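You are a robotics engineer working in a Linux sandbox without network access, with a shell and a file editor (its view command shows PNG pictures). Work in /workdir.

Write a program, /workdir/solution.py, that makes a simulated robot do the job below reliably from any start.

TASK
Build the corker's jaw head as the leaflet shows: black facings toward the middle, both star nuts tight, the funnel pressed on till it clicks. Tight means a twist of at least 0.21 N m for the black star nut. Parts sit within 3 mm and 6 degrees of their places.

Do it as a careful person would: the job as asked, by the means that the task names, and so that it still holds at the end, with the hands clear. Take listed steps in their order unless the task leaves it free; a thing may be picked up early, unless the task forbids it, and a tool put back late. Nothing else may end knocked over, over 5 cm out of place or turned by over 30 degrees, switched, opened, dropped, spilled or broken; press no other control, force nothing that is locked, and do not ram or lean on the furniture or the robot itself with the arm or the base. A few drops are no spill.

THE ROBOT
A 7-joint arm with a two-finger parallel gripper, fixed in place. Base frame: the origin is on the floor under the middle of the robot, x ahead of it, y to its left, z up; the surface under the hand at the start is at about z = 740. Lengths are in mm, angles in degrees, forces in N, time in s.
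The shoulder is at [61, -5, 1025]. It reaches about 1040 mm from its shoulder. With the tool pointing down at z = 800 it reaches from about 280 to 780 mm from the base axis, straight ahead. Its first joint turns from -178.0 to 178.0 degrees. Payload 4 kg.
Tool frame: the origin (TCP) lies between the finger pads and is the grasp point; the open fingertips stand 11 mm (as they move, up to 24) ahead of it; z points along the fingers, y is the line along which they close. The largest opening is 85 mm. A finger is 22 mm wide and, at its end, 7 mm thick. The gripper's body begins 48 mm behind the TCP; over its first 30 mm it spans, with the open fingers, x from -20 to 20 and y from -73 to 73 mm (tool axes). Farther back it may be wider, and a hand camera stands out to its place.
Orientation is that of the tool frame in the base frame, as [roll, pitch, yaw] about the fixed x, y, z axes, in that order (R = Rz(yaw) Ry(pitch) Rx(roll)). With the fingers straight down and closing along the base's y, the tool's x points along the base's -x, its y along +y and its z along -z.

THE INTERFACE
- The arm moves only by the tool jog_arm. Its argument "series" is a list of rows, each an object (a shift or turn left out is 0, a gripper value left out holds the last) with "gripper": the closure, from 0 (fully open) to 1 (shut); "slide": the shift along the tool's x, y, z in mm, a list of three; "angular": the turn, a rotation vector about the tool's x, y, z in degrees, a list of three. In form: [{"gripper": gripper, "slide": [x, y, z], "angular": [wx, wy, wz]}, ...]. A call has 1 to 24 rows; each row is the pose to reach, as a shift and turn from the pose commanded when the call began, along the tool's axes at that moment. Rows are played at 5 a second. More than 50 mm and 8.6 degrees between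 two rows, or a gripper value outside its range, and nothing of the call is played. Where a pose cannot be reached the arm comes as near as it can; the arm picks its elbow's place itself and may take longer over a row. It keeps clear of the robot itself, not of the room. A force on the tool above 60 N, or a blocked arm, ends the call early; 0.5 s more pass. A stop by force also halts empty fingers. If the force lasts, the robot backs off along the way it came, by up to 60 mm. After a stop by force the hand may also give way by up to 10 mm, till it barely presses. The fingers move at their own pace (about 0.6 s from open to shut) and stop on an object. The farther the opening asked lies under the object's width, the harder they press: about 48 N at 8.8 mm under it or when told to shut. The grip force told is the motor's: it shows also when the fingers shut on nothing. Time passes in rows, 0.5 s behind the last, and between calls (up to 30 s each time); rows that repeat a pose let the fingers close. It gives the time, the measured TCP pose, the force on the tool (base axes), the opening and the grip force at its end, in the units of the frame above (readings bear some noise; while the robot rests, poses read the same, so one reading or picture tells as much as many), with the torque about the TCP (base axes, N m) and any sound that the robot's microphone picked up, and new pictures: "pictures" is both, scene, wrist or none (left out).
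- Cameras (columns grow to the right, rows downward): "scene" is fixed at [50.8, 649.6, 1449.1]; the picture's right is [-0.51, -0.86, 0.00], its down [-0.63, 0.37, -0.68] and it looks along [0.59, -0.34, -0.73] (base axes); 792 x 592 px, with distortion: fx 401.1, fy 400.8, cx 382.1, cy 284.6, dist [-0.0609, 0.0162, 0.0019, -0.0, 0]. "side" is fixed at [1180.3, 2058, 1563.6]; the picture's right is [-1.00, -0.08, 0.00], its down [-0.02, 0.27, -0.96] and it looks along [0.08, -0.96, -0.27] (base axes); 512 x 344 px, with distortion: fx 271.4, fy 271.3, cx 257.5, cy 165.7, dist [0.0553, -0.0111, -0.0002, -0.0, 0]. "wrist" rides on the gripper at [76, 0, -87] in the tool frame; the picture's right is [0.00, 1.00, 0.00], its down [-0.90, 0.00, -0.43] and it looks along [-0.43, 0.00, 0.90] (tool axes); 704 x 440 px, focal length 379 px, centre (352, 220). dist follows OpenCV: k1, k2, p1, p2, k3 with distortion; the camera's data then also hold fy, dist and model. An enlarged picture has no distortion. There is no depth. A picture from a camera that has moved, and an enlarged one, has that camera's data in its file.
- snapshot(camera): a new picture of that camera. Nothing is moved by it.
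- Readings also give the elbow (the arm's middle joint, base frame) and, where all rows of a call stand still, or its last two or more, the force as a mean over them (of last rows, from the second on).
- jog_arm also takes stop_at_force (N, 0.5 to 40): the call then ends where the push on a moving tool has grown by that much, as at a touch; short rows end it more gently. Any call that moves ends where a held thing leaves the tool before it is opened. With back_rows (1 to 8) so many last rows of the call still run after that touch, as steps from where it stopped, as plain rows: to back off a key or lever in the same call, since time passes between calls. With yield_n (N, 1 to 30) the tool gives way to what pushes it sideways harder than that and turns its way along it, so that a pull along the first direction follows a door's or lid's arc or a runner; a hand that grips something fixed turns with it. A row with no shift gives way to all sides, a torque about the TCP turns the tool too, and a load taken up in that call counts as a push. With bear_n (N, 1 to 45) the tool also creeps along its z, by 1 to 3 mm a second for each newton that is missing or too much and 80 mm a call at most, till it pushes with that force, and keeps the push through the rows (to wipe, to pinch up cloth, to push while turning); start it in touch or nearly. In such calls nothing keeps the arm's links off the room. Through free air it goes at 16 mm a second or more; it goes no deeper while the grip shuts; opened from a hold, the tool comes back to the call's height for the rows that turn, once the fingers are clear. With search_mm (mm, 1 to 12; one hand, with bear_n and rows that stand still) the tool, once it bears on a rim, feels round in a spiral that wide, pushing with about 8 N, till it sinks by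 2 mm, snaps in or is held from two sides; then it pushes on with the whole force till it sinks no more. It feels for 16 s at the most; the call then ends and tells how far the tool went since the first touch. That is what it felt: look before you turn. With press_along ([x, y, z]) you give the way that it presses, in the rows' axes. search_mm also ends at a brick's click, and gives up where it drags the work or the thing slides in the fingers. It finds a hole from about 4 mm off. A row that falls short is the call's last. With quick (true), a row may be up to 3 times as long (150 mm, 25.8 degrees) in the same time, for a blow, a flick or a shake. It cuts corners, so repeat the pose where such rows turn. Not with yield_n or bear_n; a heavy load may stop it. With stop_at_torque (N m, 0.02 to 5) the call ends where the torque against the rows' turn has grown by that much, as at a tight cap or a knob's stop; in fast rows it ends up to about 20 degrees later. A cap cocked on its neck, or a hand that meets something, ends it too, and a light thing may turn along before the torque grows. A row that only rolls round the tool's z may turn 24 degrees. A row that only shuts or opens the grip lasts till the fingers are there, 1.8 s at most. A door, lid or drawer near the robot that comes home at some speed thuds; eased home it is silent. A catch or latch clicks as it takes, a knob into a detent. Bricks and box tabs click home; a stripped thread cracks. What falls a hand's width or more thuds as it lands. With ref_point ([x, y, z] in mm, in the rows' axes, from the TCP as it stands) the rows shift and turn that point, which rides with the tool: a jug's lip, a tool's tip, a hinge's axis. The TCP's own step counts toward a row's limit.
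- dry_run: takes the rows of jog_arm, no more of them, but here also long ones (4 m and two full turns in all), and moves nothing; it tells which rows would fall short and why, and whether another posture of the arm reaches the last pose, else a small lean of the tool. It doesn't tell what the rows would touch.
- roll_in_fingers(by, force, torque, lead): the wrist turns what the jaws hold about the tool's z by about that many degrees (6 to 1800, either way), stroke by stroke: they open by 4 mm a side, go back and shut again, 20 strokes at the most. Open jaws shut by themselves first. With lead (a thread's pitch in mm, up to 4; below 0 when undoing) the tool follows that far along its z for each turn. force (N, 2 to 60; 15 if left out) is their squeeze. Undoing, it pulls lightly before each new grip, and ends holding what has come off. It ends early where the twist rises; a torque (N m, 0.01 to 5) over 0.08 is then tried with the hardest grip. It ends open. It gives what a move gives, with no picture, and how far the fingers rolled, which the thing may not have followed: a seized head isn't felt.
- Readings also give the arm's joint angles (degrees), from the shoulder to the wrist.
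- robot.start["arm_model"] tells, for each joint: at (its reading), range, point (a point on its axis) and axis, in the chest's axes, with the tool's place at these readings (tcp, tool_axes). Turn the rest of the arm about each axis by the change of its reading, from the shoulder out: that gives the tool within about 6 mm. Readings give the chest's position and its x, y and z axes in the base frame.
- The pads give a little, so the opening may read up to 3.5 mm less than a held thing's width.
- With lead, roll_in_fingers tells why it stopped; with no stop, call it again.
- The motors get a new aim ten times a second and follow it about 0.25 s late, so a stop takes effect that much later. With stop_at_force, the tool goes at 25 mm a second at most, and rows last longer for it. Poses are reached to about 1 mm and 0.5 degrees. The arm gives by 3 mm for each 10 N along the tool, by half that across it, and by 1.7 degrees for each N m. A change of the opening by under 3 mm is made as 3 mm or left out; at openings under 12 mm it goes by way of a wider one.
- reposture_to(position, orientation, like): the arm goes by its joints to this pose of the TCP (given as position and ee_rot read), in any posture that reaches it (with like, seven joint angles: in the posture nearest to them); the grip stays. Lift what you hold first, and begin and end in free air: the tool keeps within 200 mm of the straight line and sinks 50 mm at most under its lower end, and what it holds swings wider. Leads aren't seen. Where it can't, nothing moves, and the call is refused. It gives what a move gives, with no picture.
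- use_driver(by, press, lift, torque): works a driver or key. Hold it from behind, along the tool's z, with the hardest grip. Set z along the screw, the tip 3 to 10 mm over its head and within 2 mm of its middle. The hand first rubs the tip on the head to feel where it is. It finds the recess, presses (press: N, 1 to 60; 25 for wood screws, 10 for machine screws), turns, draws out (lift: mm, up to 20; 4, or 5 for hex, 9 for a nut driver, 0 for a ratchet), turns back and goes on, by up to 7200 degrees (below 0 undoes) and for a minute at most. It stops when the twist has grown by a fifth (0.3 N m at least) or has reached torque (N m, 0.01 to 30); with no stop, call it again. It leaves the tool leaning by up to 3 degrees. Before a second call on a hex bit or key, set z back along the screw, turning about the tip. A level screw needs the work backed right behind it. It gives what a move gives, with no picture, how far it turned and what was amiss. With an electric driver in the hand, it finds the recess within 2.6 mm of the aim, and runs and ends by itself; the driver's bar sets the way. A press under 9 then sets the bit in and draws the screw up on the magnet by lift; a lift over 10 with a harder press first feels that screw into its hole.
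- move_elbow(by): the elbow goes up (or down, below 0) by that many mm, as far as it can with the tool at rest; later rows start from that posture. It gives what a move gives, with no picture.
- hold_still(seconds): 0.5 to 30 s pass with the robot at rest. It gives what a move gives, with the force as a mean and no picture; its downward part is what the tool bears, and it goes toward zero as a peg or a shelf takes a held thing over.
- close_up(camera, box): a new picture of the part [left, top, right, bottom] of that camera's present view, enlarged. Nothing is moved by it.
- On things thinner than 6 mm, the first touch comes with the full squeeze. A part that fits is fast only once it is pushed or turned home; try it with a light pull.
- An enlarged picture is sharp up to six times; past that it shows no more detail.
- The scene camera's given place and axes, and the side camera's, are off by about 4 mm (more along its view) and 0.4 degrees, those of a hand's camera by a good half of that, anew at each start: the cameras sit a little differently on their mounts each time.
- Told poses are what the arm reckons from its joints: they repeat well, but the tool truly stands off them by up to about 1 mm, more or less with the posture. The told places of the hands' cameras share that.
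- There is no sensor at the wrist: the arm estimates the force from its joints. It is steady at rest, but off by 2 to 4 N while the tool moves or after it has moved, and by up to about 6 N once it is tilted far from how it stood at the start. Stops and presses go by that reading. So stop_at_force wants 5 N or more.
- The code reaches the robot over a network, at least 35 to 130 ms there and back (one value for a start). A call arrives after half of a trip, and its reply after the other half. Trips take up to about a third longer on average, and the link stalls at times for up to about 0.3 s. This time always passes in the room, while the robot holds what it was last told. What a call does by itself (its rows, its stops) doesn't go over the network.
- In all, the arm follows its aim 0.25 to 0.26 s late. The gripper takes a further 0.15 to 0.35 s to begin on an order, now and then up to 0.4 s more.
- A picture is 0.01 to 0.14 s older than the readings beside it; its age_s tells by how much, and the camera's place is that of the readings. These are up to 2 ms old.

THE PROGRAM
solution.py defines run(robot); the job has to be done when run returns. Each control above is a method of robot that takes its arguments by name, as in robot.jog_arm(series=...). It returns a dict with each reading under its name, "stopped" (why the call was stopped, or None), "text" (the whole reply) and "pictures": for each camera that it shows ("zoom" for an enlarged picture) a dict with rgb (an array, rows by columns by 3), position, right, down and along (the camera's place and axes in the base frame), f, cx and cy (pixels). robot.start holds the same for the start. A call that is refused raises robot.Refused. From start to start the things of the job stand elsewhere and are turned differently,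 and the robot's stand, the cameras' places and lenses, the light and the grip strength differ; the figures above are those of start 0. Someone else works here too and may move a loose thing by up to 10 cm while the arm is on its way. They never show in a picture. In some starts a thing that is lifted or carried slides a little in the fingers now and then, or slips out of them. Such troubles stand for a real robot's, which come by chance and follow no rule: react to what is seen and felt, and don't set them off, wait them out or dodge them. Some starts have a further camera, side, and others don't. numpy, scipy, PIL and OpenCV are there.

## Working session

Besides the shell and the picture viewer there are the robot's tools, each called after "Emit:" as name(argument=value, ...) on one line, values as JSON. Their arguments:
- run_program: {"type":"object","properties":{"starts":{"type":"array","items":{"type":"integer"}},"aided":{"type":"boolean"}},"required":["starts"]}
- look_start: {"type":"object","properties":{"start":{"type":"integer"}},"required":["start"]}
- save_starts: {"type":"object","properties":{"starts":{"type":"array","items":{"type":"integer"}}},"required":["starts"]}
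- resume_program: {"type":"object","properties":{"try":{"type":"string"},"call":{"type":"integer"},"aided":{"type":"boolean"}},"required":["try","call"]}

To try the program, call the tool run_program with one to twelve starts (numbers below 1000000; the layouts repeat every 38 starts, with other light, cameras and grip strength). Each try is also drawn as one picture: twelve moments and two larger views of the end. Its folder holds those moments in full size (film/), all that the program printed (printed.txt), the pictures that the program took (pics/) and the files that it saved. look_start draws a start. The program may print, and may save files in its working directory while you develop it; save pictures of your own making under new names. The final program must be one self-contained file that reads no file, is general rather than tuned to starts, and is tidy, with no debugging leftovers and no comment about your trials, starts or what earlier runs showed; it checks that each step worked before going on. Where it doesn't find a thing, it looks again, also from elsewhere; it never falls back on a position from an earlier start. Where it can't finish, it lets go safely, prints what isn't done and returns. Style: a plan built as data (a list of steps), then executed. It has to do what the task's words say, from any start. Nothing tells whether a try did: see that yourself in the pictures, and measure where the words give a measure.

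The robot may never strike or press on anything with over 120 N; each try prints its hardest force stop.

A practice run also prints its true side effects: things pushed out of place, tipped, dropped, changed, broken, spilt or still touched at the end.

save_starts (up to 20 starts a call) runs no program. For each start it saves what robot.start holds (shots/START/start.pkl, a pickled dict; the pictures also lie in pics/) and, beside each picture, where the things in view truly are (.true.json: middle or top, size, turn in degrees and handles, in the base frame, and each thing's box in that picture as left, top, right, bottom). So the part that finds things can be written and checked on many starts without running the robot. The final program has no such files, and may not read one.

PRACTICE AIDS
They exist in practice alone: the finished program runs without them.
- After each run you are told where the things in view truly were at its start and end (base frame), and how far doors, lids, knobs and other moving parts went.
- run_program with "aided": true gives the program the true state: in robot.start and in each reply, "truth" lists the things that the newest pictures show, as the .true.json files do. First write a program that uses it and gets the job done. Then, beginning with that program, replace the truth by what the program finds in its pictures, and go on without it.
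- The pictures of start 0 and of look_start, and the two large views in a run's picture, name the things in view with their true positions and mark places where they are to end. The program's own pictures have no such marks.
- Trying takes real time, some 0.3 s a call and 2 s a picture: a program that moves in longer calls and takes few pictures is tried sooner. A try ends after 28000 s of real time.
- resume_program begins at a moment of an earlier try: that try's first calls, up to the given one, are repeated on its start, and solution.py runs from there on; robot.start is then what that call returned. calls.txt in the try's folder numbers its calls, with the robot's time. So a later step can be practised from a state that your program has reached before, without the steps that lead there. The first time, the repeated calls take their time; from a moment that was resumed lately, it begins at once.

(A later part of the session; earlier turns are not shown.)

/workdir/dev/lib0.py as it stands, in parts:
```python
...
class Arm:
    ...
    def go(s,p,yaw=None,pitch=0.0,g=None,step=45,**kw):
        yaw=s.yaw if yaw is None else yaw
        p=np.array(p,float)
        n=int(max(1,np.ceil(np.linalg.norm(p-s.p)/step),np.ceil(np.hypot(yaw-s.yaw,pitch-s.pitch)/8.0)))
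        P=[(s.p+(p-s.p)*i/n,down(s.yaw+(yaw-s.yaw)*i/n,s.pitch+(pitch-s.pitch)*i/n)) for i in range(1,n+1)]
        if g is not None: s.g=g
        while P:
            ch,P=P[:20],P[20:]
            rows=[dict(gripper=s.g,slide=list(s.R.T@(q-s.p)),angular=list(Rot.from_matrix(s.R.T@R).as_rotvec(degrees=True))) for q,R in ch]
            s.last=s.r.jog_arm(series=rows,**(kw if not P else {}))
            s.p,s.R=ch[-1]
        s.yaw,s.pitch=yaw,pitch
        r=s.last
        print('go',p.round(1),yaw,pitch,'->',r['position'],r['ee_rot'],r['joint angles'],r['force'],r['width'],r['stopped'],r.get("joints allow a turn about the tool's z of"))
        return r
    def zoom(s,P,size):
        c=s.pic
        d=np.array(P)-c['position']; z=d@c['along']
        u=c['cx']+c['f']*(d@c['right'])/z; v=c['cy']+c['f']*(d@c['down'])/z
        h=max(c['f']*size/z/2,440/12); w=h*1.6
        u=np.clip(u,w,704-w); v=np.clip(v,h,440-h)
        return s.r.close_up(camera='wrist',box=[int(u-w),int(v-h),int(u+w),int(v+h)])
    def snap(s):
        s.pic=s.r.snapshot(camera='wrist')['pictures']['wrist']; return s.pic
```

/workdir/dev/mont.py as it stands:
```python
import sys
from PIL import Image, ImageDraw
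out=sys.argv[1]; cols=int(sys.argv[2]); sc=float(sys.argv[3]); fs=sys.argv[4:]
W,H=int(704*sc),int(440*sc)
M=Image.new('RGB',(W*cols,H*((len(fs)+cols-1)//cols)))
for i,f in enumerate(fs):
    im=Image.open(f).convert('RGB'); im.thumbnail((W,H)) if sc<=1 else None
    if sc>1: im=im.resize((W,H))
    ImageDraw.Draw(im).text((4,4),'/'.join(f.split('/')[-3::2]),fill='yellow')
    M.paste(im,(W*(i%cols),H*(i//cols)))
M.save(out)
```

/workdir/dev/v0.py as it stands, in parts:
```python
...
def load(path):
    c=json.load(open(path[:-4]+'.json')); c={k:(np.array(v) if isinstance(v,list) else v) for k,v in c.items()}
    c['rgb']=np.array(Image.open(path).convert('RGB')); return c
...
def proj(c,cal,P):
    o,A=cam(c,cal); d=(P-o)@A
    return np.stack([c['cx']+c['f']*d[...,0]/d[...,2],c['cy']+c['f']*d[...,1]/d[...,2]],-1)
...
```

View /workdir/pics/m.png

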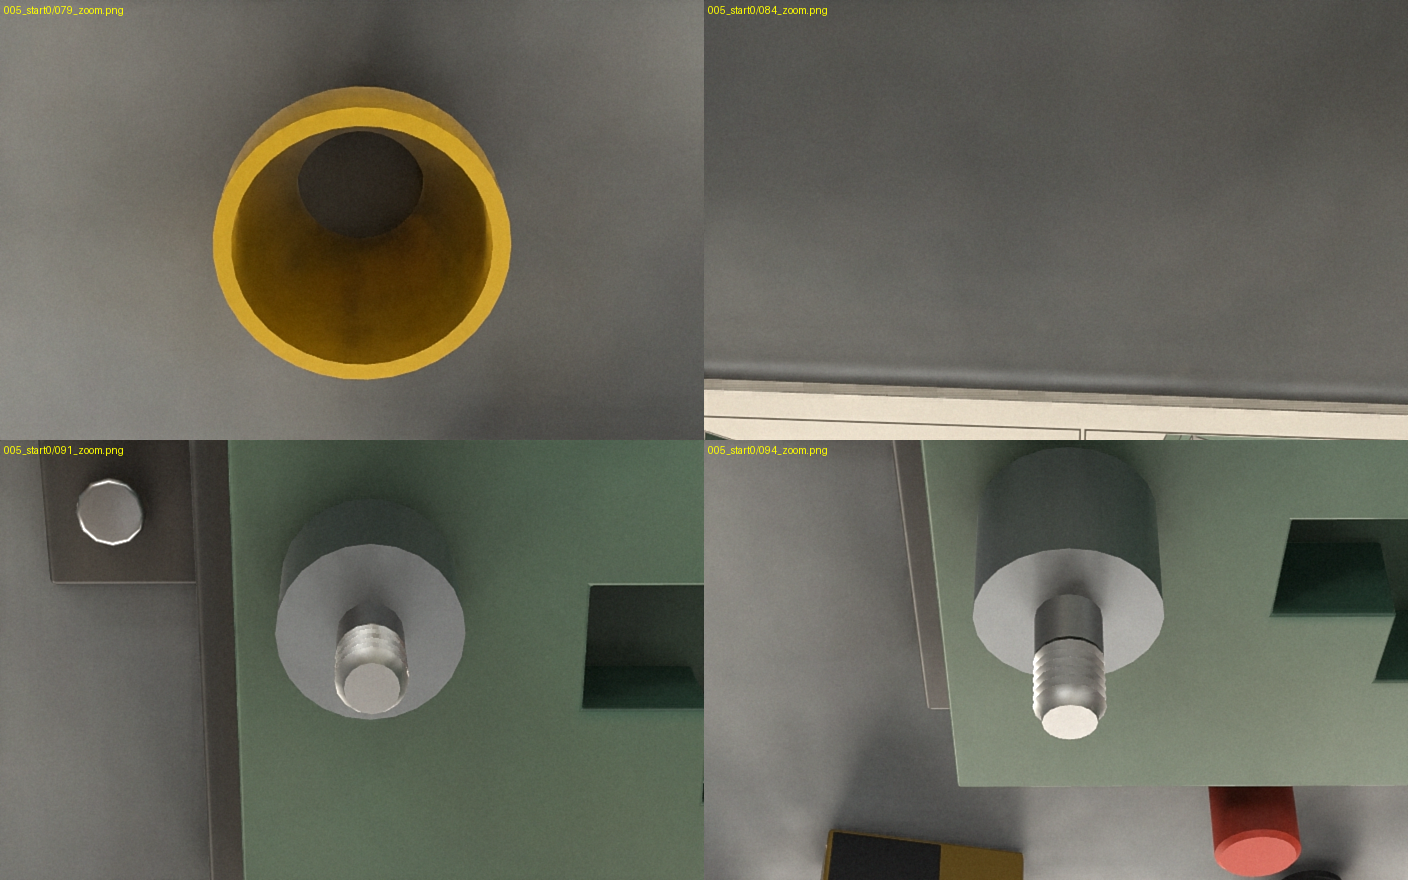

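```bash
cd /workdir; cat dev/lib0.py > solution.py; cat >> solution.py <<'EOF'
def sz(robot,P,size):
    c=robot.start['pictures']['scene']
    d=np.array(P)-c['position']; z=d@c['along']
    u=c['cx']+c['f']*(d@c['right'])/z; v=c['cy']+c['f']*(d@c['down'])/z
    h=c['f']*size/z/2; w=h*792/592
    robot.close_up(camera='scene',box=[int(u-w),int(v-h),int(u+w),int(v+h)])
def run(robot):
    a=Arm(robot); a.yaw=180 if robot.start['ee_rot'][2]>0 else -180
    c=robot.start['pictures']['scene']; print(c['position'])
    P=np.array([560,200,1020.])
    d=P-c['position']; az=np.degrees(np.arctan2(d[1],d[0]))
    for yaw,g in ((az+90,0),(az,0),(az,0.75)):
        a.go(P,yaw,g=g); robot.hold_still(seconds=1); sz(robot,P+[0,0,80],300)
    a.snap()
    F=[t for t in robot.start['truth'] if 'funnel' in t['name']][0]['centre']
    a.go([F[0]-120,F[1],900],180,g=0)
    a.go([F[0]-120,F[1],860],180,pitch=-25); a.snap(); a.zoom(F,70)
    a.go([F[0]-120,F[1],900],180)
    N=[t for t in robot.start['truth'] if 'nut' in t['name']][0]['centre']
    a.go([N[0],N[1],900],0)
    a.go([N[0]-15,N[1],820],0,pitch=25); a.snap(); a.zoom(N,40)
    a.go([N[0]-15,N[1],900],0)
EOF
```

```text
(no output)
```

Emit:
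run_program(starts=[11], aided=true)

```text
start 11: the program crashed; ended at 6 s after 4 calls; force stops 0; side effects: none; picture: runs/006_start11/film.png
truly, at the start (base frame, mm): outlet bush middle [674.0, 526.0, 746.0], turned 165.0 degrees; brass corker jaw middle [434.0, 457.0, 755.0], turned 130.0 degrees; red jaw spring middle [471.0, 203.0, 754.0], turned -49.0 degrees; brass corker jaw middle [603.0, 407.0, 755.0], turned -118.0 degrees; red jaw spring middle [681.0, 210.0, 754.0], turned 144.0 degrees; brass corker jaw middle [603.0, 515.0, 755.0], turned -25.0 degrees; red jaw spring middle [733.0, -127.0, 754.0], turned -38.0 degrees; brass corker jaw middle [645.0, 303.0, 755.0], turned -126.0 degrees; red jaw spring middle [695.0, 109.0, 754.0], turned -149.0 degrees; jaw cover middle [659.0, -98.0, 756.0], turned -94.0 degrees; black star nut middle [494.0, -55.0, 748.0], turned 11.0 degrees; black star nut middle [436.0, -279.0, 748.0], turned 175.0 degrees; cork guide funnel middle [687.0, 383.0, 757.0], turned -177.0 degrees; jaw housing middle [570.0, 150.0, 776.0], turned -90.0 degrees
truly, at the end (base frame, mm): outlet bush middle [674.0, 526.0, 746.0], turned 165.0 degrees; brass corker jaw middle [434.0, 457.0, 755.0], turned 130.0 degrees; red jaw spring middle [471.0, 203.0, 754.0], turned -49.0 degrees; brass corker jaw middle [603.0, 407.0, 755.0], turned -118.0 degrees; red jaw spring middle [681.0, 210.0, 754.0], turned 144.0 degrees; brass corker jaw middle [603.0, 515.0, 755.0], turned -25.0 degrees; red jaw spring middle [733.0, -127.0, 754.0], turned -38.0 degrees; brass corker jaw middle [645.0, 303.0, 755.0], turned -126.0 degrees; red jaw spring middle [695.0, 109.0, 754.0], turned -149.0 degrees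; jaw cover middle [659.0, -98.0, 756.0], turned -94.0 degrees; black star nut middle [494.0, -55.0, 748.0], turned 11.0 degrees; cork guide funnel middle [687.0, 383.0, 757.0], turned -177.0 degrees; jaw housing middle [570.0, 150.0, 776.0], turned -90.0 degrees
[ 400.1  499.4 1288.9]
go [ 560.  200. 1020.] 28.105254613191562 0.0 -> [422.3, 263.1, 1033.3] [-180.0, 0.0, -90.5] [0.3, 67.2, -116.9, 83.0, 67.9, 117.4, 175.2] [-0.1, -1.0, -0.2] 85.2 None [360.0, 0.0]
Traceback (most recent call last):
  File "solution.py", line 47, in run
    a.go(P,yaw,g=g); robot.hold_still(seconds=1); sz(robot,P+[0,0,80],300)
                                                  ~~^^^^^^^^^^^^^^^^^^^^^^
  File "solution.py", line 40, in sz
    robot.close_up(camera='scene',box=[int(u-w),int(v-h),int(u+w),int(v+h)])
    ~~~~~~~~~~~~~~^^^^^^^^^^^^^^^^^^^^^^^^^^^^^^^^^^^^^^^^^^^^^^^^^^^^^^^^^^
Refused: -50 is not a number from 0 to 792
```

```bash
cd /workdir; python3 - <<'EOF'
import sys; sys.path.insert(0,'dev')
from v0 import *
import glob
fs=sorted(glob.glob('runs/006_start11/pics/*zoom.png')); print(fs)
ims=[]
P=np.array([560,200,1020.]); d=P-load(fs[0])['position']; az=np.degrees(np.arctan2(d[1],d[0]))
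for f,yaw,plane in zip(fs[:3],(az+90,az,az),(0,1,1)):
    c=load(f); R=Rot.from_euler('xyz',[180,0,yaw],degrees=True).as_matrix()
    s=2.5; zz=np.arange(-220,40,1/s); aa=np.arange(-130,130,1/s)
    Z,A=np.meshgrid(zz,aa,indexing='ij'); Q=P+Z[...,None]*R[:,2]+A[...,None]*R[:,plane]
    uv=proj(c,np.zeros(6),Q).astype('f4'); im=cv2.remap(c['rgb'],uv[...,0],uv[...,1],cv2.INTER_CUBIC)
    im=(255*(im/255.)**0.6).astype('u1')
    for z in range(-200,40,40): cv2.line(im,(0,int((z+220)*s)),(649,int((z+220)*s)),(255,255,0),1); cv2.putText(im,str(z),(0,int((z+220)*s)),0,0.4,(255,0,0))
    for z in range(-120,130,40): cv2.line(im,(int((z+130)*s),0),(int((z+130)*s),649),(255,255,0),1); cv2.putText(im,str(z),(int((z+130)*s),12),0,0.4,(255,0,0))
    ims.append(im)
Image.fromarray(np.concatenate(ims,1)).save('pics/m.png')
EOF
python3 dev/mont.py pics/m2.png 3 1 $(ls runs/006_start11/pics/*zoom.png | tail -2) $(ls runs/006_start11/pics/*wrist.png | sed -n 2p)
```

```text
[]Traceback (most recent call last):
  File "<stdin>", line 6, in <module>
IndexError: list index out of range
ls: cannot access 'runs/006_start11/pics/*zoom.png': No such file or directory
Traceback (most recent call last):
AttributeError: '_idat' object has no attribute 'fileno'

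During handling of the above exception, another exception occurred:

Traceback (most recent call last):
  File "/workdir/dev/mont.py", line 11, in <module>
    M.save(out)
    ~~~~~~^^^^^
ValueError: cannot write empty image
```

View /workdir/pics/m.png

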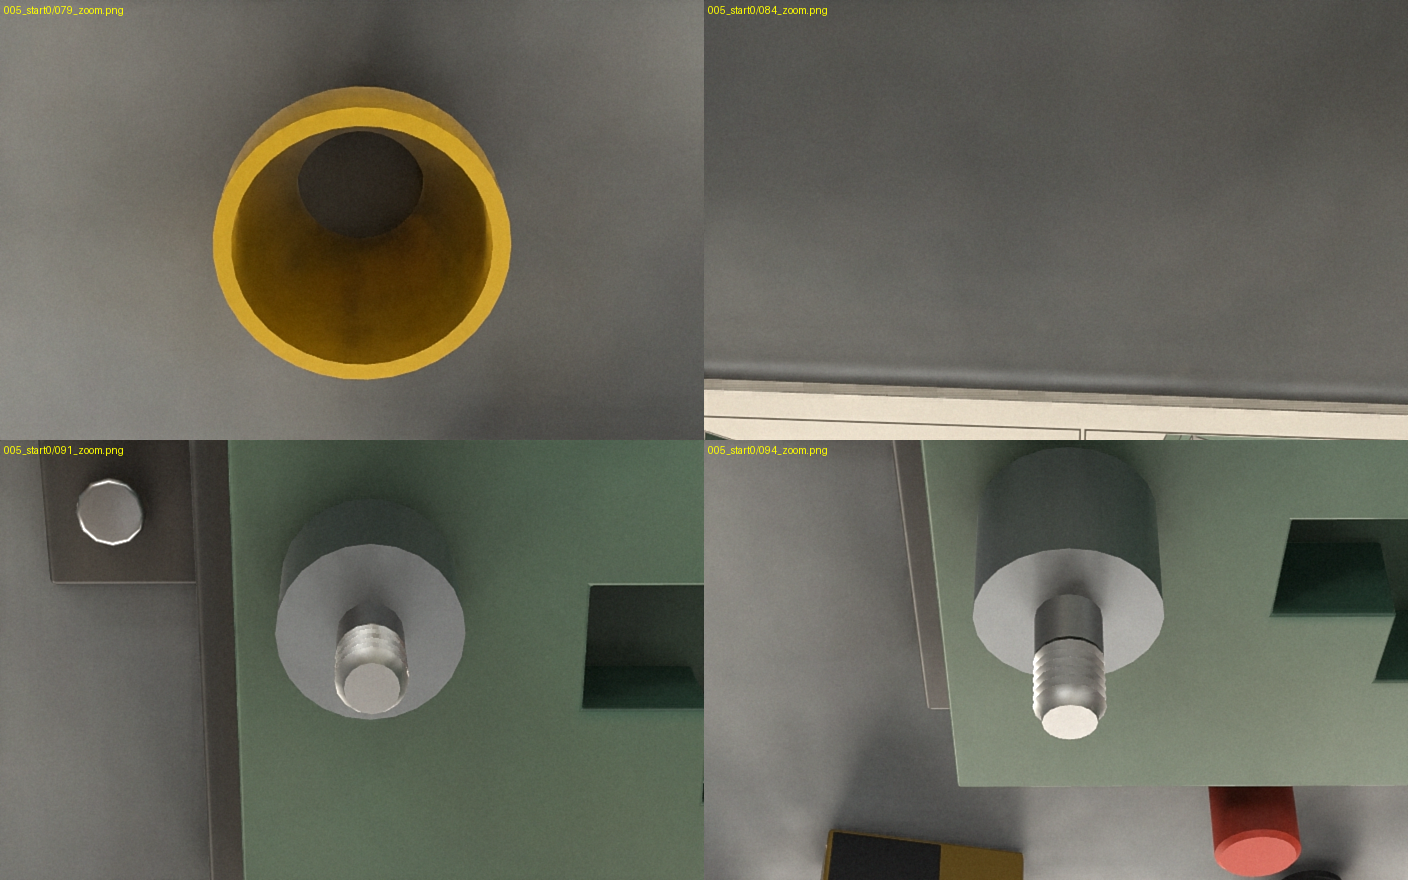

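View /workdir/pics/m2.png

```bash
cd /workdir; sed -i "s/a.yaw=180 if robot.start\['ee_rot'\]\[2\]>0 else -180/a.yaw=180 if robot.start['joint angles'][6]>0 else -180/; s/P=np.array(\[560,200,1020.\])/P=np.array([560,200,900.])/" solution.py; python3 -c "
import pickle
for s in range(20):
    d=pickle.load(open(f'shots/{s}/start.pkl','rb')); print(s,d['joint angles'])"
```

```text
0 [9.4, 28.7, 42.9, 79.2, -19.4, 79.5, -146.6]
1 [12.6, 15.4, 38.3, 93.6, -9.8, 74.4, -152.8]
2 [-30.6, 25.3, -71.2, 81.5, 23.9, 89.8, 141.1]
3 [72.4, 18.8, 3.1, 76.3, -1.0, 84.9, 110.6]
4 [-30.1, 25.5, -63.7, 92.0, 23.4, 77.1, 143.4]
5 [42.6, 16.4, -3.1, 92.5, 0.9, 71.1, 134.1]
6 [-4.0, 13.9, 35.6, 82.7, -8.0, 85.9, -140.6]
7 [18.6, 26.7, 44.7, 88.9, -19.4, 72.4, -151.0]
8 [15.5, 21.0, 33.8, 85.3, -11.8, 77.2, -161.0]
9 [-11.8, 33.6, -48.0, 79.3, 24.9, 77.9, 143.5]
10 [15.5, 15.0, -25.9, 80.8, 6.5, 85.7, 138.8]
11 [44.9, 14.3, -6.3, 90.5, 1.6, 75.3, 128.7]
12 [-17.4, 26.6, 29.9, 71.5, -13.0, 85.1, -134.3]
13 [-29.2, 25.5, -63.6, 91.8, 23.2, 77.5, 142.8]
14 [24.3, 26.5, -15.4, 71.8, 6.8, 82.5, 140.9]
15 [39.9, 22.8, -7.9, 84.6, 3.2, 72.9, 132.0]
16 [-29.8, 24.7, -69.5, 81.2, 23.1, 89.5, 142.0]
17 [0.7, 12.3, 17.9, 86.4, -3.8, 81.8, -162.6]
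18 [52.4, 16.6, -1.7, 89.8, 0.5, 73.6, 125.9]
19 [21.6, 26.4, -18.0, 70.0, 7.9, 84.9, 141.4]
```

Emit:
run_program(starts=[13], aided=true)

```text
start 13: the program ran to its end; ended at 33 s after 22 calls; force stops 0; side effects: none; picture: runs/007_start13/film.png
truly, at the start (base frame, mm): outlet bush middle [621.0, 272.0, 746.0], turned 85.0 degrees; brass corker jaw middle [501.0, 317.0, 755.0], turned -76.0 degrees; red jaw spring middle [525.0, -48.0, 754.0], turned -8.0 degrees; brass corker jaw middle [703.0, 429.0, 755.0], turned -98.0 degrees; red jaw spring middle [703.0, -45.0, 754.0], turned 52.0 degrees; brass corker jaw middle [691.0, 38.0, 755.0], turned -176.0 degrees; red jaw spring middle [487.0, -102.0, 754.0], turned -144.0 degrees; brass corker jaw middle [693.0, 219.0, 755.0], turned 150.0 degrees; red jaw spring middle [421.0, 208.0, 754.0], turned 9.0 degrees; jaw cover middle [605.0, -128.0, 756.0], turned -75.0 degrees; black star nut middle [569.0, -308.0, 748.0], turned 105.0 degrees; black star nut middle [449.0, -221.0, 748.0], turned -151.0 degrees; cork guide funnel middle [654.0, 332.0, 757.0], turned -173.0 degrees; jaw housing middle [570.0, 100.0, 776.0], turned -90.0 degrees; plate rest middle [605.0, -128.0, 746.0], turned -75.0 degrees
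truly, at the end (base frame, mm): outlet bush middle [621.0, 272.0, 746.0], turned 85.0 degrees; brass corker jaw middle [501.0, 317.0, 755.0], turned -76.0 degrees; red jaw spring middle [525.0, -48.0, 754.0], turned -8.0 degrees; brass corker jaw middle [703.0, 429.0, 755.0], turned -98.0 degrees; red jaw spring middle [703.0, -45.0, 754.0], turned 52.0 degrees; brass corker jaw middle [691.0, 38.0, 755.0], turned -176.0 degrees; red jaw spring middle [487.0, -102.0, 754.0], turned -144.0 degrees; brass corker jaw middle [693.0, 219.0, 755.0], turned 150.0 degrees; red jaw spring middle [421.0, 208.0, 754.0], turned 9.0 degrees; jaw cover middle [605.0, -128.0, 756.0], turned -75.0 degrees; black star nut middle [569.0, -308.0, 748.0], turned 105.0 degrees; black star nut middle [449.0, -221.0, 748.0], turned -151.0 degrees; cork guide funnel middle [654.0, 332.0, 757.0], turned -173.0 degrees; plate rest middle [605.0, -128.0, 746.0], turned -75.0 degrees; white stock carton middle [970.0, -320.0, 790.0], turned -88.0 degrees; jaw housing middle [570.0, 100.0, 776.0], turned -90.0 degrees
[  50.5  649.1 1289.3]
go [560. 200. 900.] 48.60535808210063 0.0 -> [560.0, 200.4, 899.7] [-179.8, 0.2, 48.6] [10.7, 40.2, -19.6, 78.6, 13.9, 63.9, 16.5] [-2.3, -0.7, 0.5] 85.3 None [240.0, -190.0]
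go [560. 200. 900.] -41.39464191789937 0.0 -> [560.1, 200.4, 899.9] [180.0, 0.0, -41.3] [23.8, 38.1, 3.7, 79.5, -2.6, 62.4, -60.9] [-0.6, 0.1, -1.2] 85.3 None [150.0, -280.0]
go [560. 200. 900.] -41.39464191789937 0.0 -> [560.0, 200.6, 899.9] [180.0, 0.0, -41.3] [23.9, 38.2, 3.8, 79.5, -2.6, 62.4, -61.0] [-0.2, 0.1, -0.9] 20.9 None [150.0, -280.0]
go [534. 332. 900.] 180 0.0 -> [533.5, 332.6, 899.8] [180.0, -0.2, -179.8] [12.8, 52.7, -49.8, 67.9, 38.7, 75.8, 120.4] [-3.2, -0.5, 1.6] 85.3 None [350.0, -60.0]
go [534. 332. 860.] 180 -25 -> [534.0, 331.7, 859.9] [-179.9, 25.1, -179.8] [22.8, 42.2, -33.9, 96.7, 62.6, 45.9, 88.5] [-1.4, 1.2, -0.2] 85.3 None [360.0, -90.0]
go [534. 332. 900.] 180 0.0 -> [533.1, 332.8, 900.1] [179.7, 0.0, -179.9] [12.7, 52.3, -49.3, 68.5, 38.1, 75.0, 120.5] [-0.7, 0.3, -0.4] 85.3 None [350.0, -60.0]
go [ 569. -308.  900.] 0 0.0 -> [569.6, -308.1, 900.2] [-179.9, 0.1, -0.1] [-34.4, 46.0, -6.5, 64.3, 5.0, 70.0, 28.0] [-0.8, 0.8, -0.5] 85.3 None [230.0, -170.0]
go [ 554. -308.  820.] 0 25 -> [554.2, -307.8, 820.2] [179.7, -24.8, 0.0] [-53.5, 43.1, -20.8, 98.9, -4.3, 20.6, 44.2] [-0.3, 0.2, 0.3] 85.3 None [270.0, -190.0]
go [ 554. -308.  900.] 0 0.0 -> [554.8, -307.2, 900.3] [180.0, 0.0, 0.1] [-35.0, 44.1, -5.9, 68.2, 4.4, 67.9, 29.1] [-0.4, -1.1, 1.0] 85.3 None [240.0, -170.0]
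```

```bash
cd /workdir; python3 - <<'EOF'
import sys; sys.path.insert(0,'dev')
from v0 import *
import glob
fs=sorted(glob.glob('runs/007_start13/pics/*zoom.png')); print(fs)
ims=[]
P=np.array([560,200,900.]); d=P-load(fs[0])['position']; az=np.degrees(np.arctan2(d[1],d[0]))
for f,yaw,plane in zip(fs[:3],(az+90,az,az),(0,1,1)):
    c=load(f); R=Rot.from_euler('xyz',[180,0,yaw],degrees=True).as_matrix()
    s=2.5; zz=np.arange(-220,40,1/s); aa=np.arange(-130,130,1/s)
    Z,A=np.meshgrid(zz,aa,indexing='ij'); Q=P+Z[...,None]*R[:,2]+A[...,None]*R[:,plane]
    uv=proj(c,np.zeros(6),Q).astype('f4'); im=cv2.remap(c['rgb'],uv[...,0],uv[...,1],cv2.INTER_CUBIC)
    im=(255*(im/255.)**0.6).astype('u1')
    for z in range(-200,40,40): cv2.line(im,(0,int((z+220)*s)),(649,int((z+220)*s)),(255,255,0),1); cv2.putText(im,str(z),(0,int((z+220)*s)),0,0.4,(255,0,0))
    for z in range(-120,130,40): cv2.line(im,(int((z+130)*s),0),(int((z+130)*s),649),(255,255,0),1); cv2.putText(im,str(z),(int((z+130)*s),12),0,0.4,(255,0,0))
    ims.append(im)
Image.fromarray(np.concatenate(ims,1)).save('pics/m.png')
EOF
python3 dev/mont.py pics/m2.png 3 1 $(ls runs/007_start13/pics/*zoom.png | tail -2) $(ls runs/007_start13/pics/*wrist.png | sed -n 2p)
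```

```text
['runs/007_start13/pics/004_zoom.png', 'runs/007_start13/pics/007_zoom.png', 'runs/007_start13/pics/011_zoom.png', 'runs/007_start13/pics/018_zoom.png', 'runs/007_start13/pics/026_zoom.png']
```

View /workdir/pics/m.png

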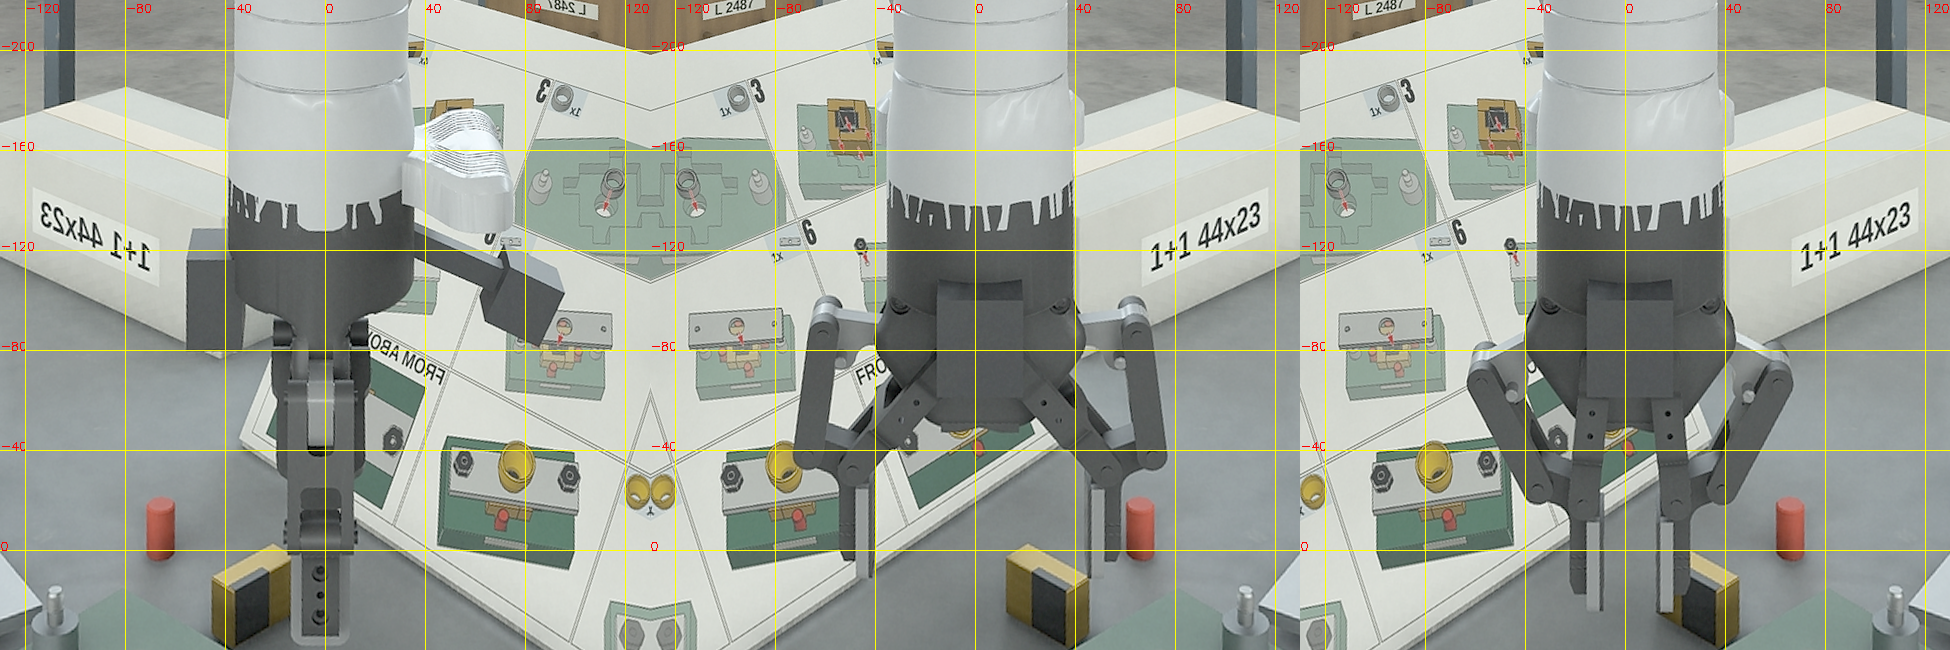

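View /workdir/pics/m2.png

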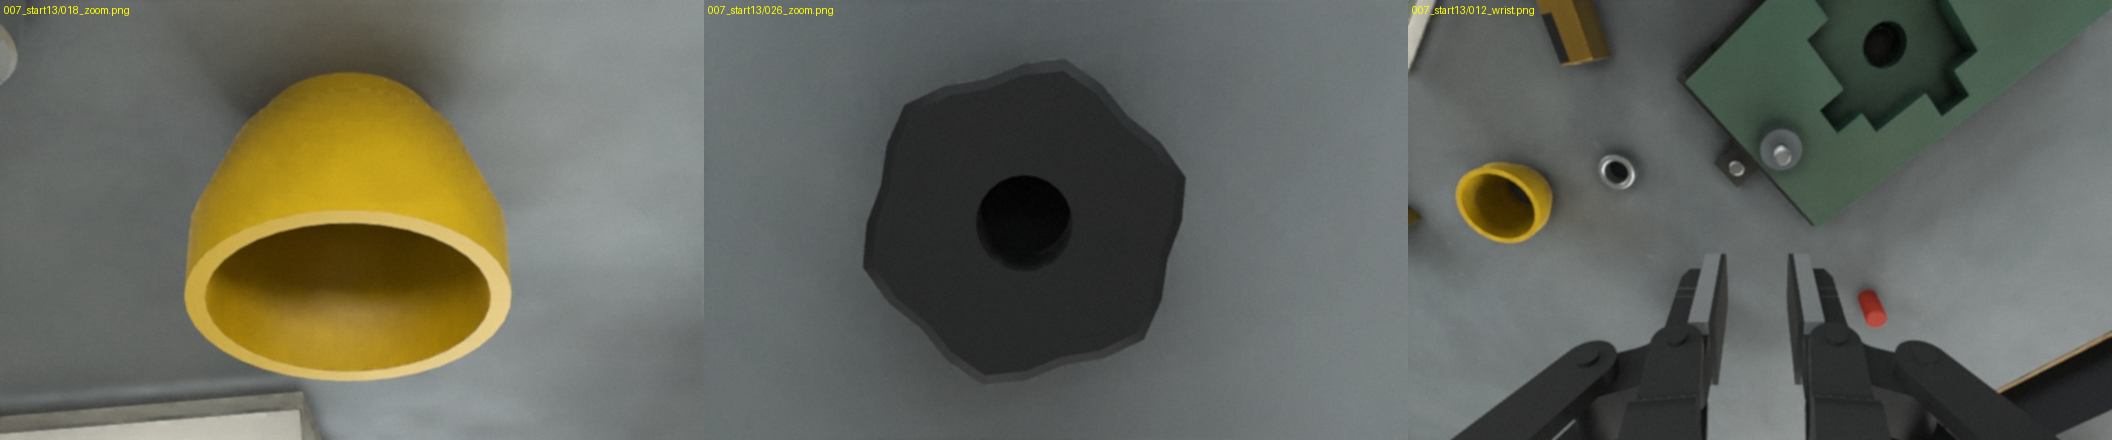

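```bash
cd /workdir; sed -i "s/        print('go'/        if 0: print('go'/" dev/lib0.py; cat dev/lib0.py > solution.py; cat >> solution.py <<'EOF'
import json
def run(robot):
    a=Arm(robot); a.yaw=180 if robot.start['joint angles'][6]>0 else -180
    a.go([*a.p[:2],1040],np.degrees(np.arctan2(a.p[1],a.p[0])))
    st=[(450,-25),(450,5),(450,40),(720,38),(700,8),(720,-22)]
    if a.p[1]>0: st=[st[i] for i in (2,1,0,5,4,3)]
    T={}
    for r,az in st:
        u=np.array([np.cos(np.radians(az)),np.sin(np.radians(az)),0])
        p=u*(r-51)+[0,0,1150-104]
        o=a.go(p,az,pitch=15,pictures='wrist')
        print(r,az,np.round(o['position']-p,1),o['joint angles'],o['stopped'])
        for t in o['truth']: T[str((t['name'],t['centre']))]=t
    json.dump(list(T.values()),open('truth.json','w'))
    if abs(robot.start['position'][0]-525.7)<1:
        for step,rows in ((1,1),(3,1),(3,6),(10,10)):
            a.go([570,0,950],0)
            out=[]
            for i in range(12):
                o=robot.jog_arm(series=[dict(slide=[0,0,step*(k+1)/rows]) for k in range(rows)]); a.p[2]-=step
                out.append(np.r_[o['position']-a.p,(o['ee_rot'][0])%360-180,o['ee_rot'][1:]])
            print(step,rows); print(np.array(out).T.round(1))
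EOF
```

```text
(no output)
```

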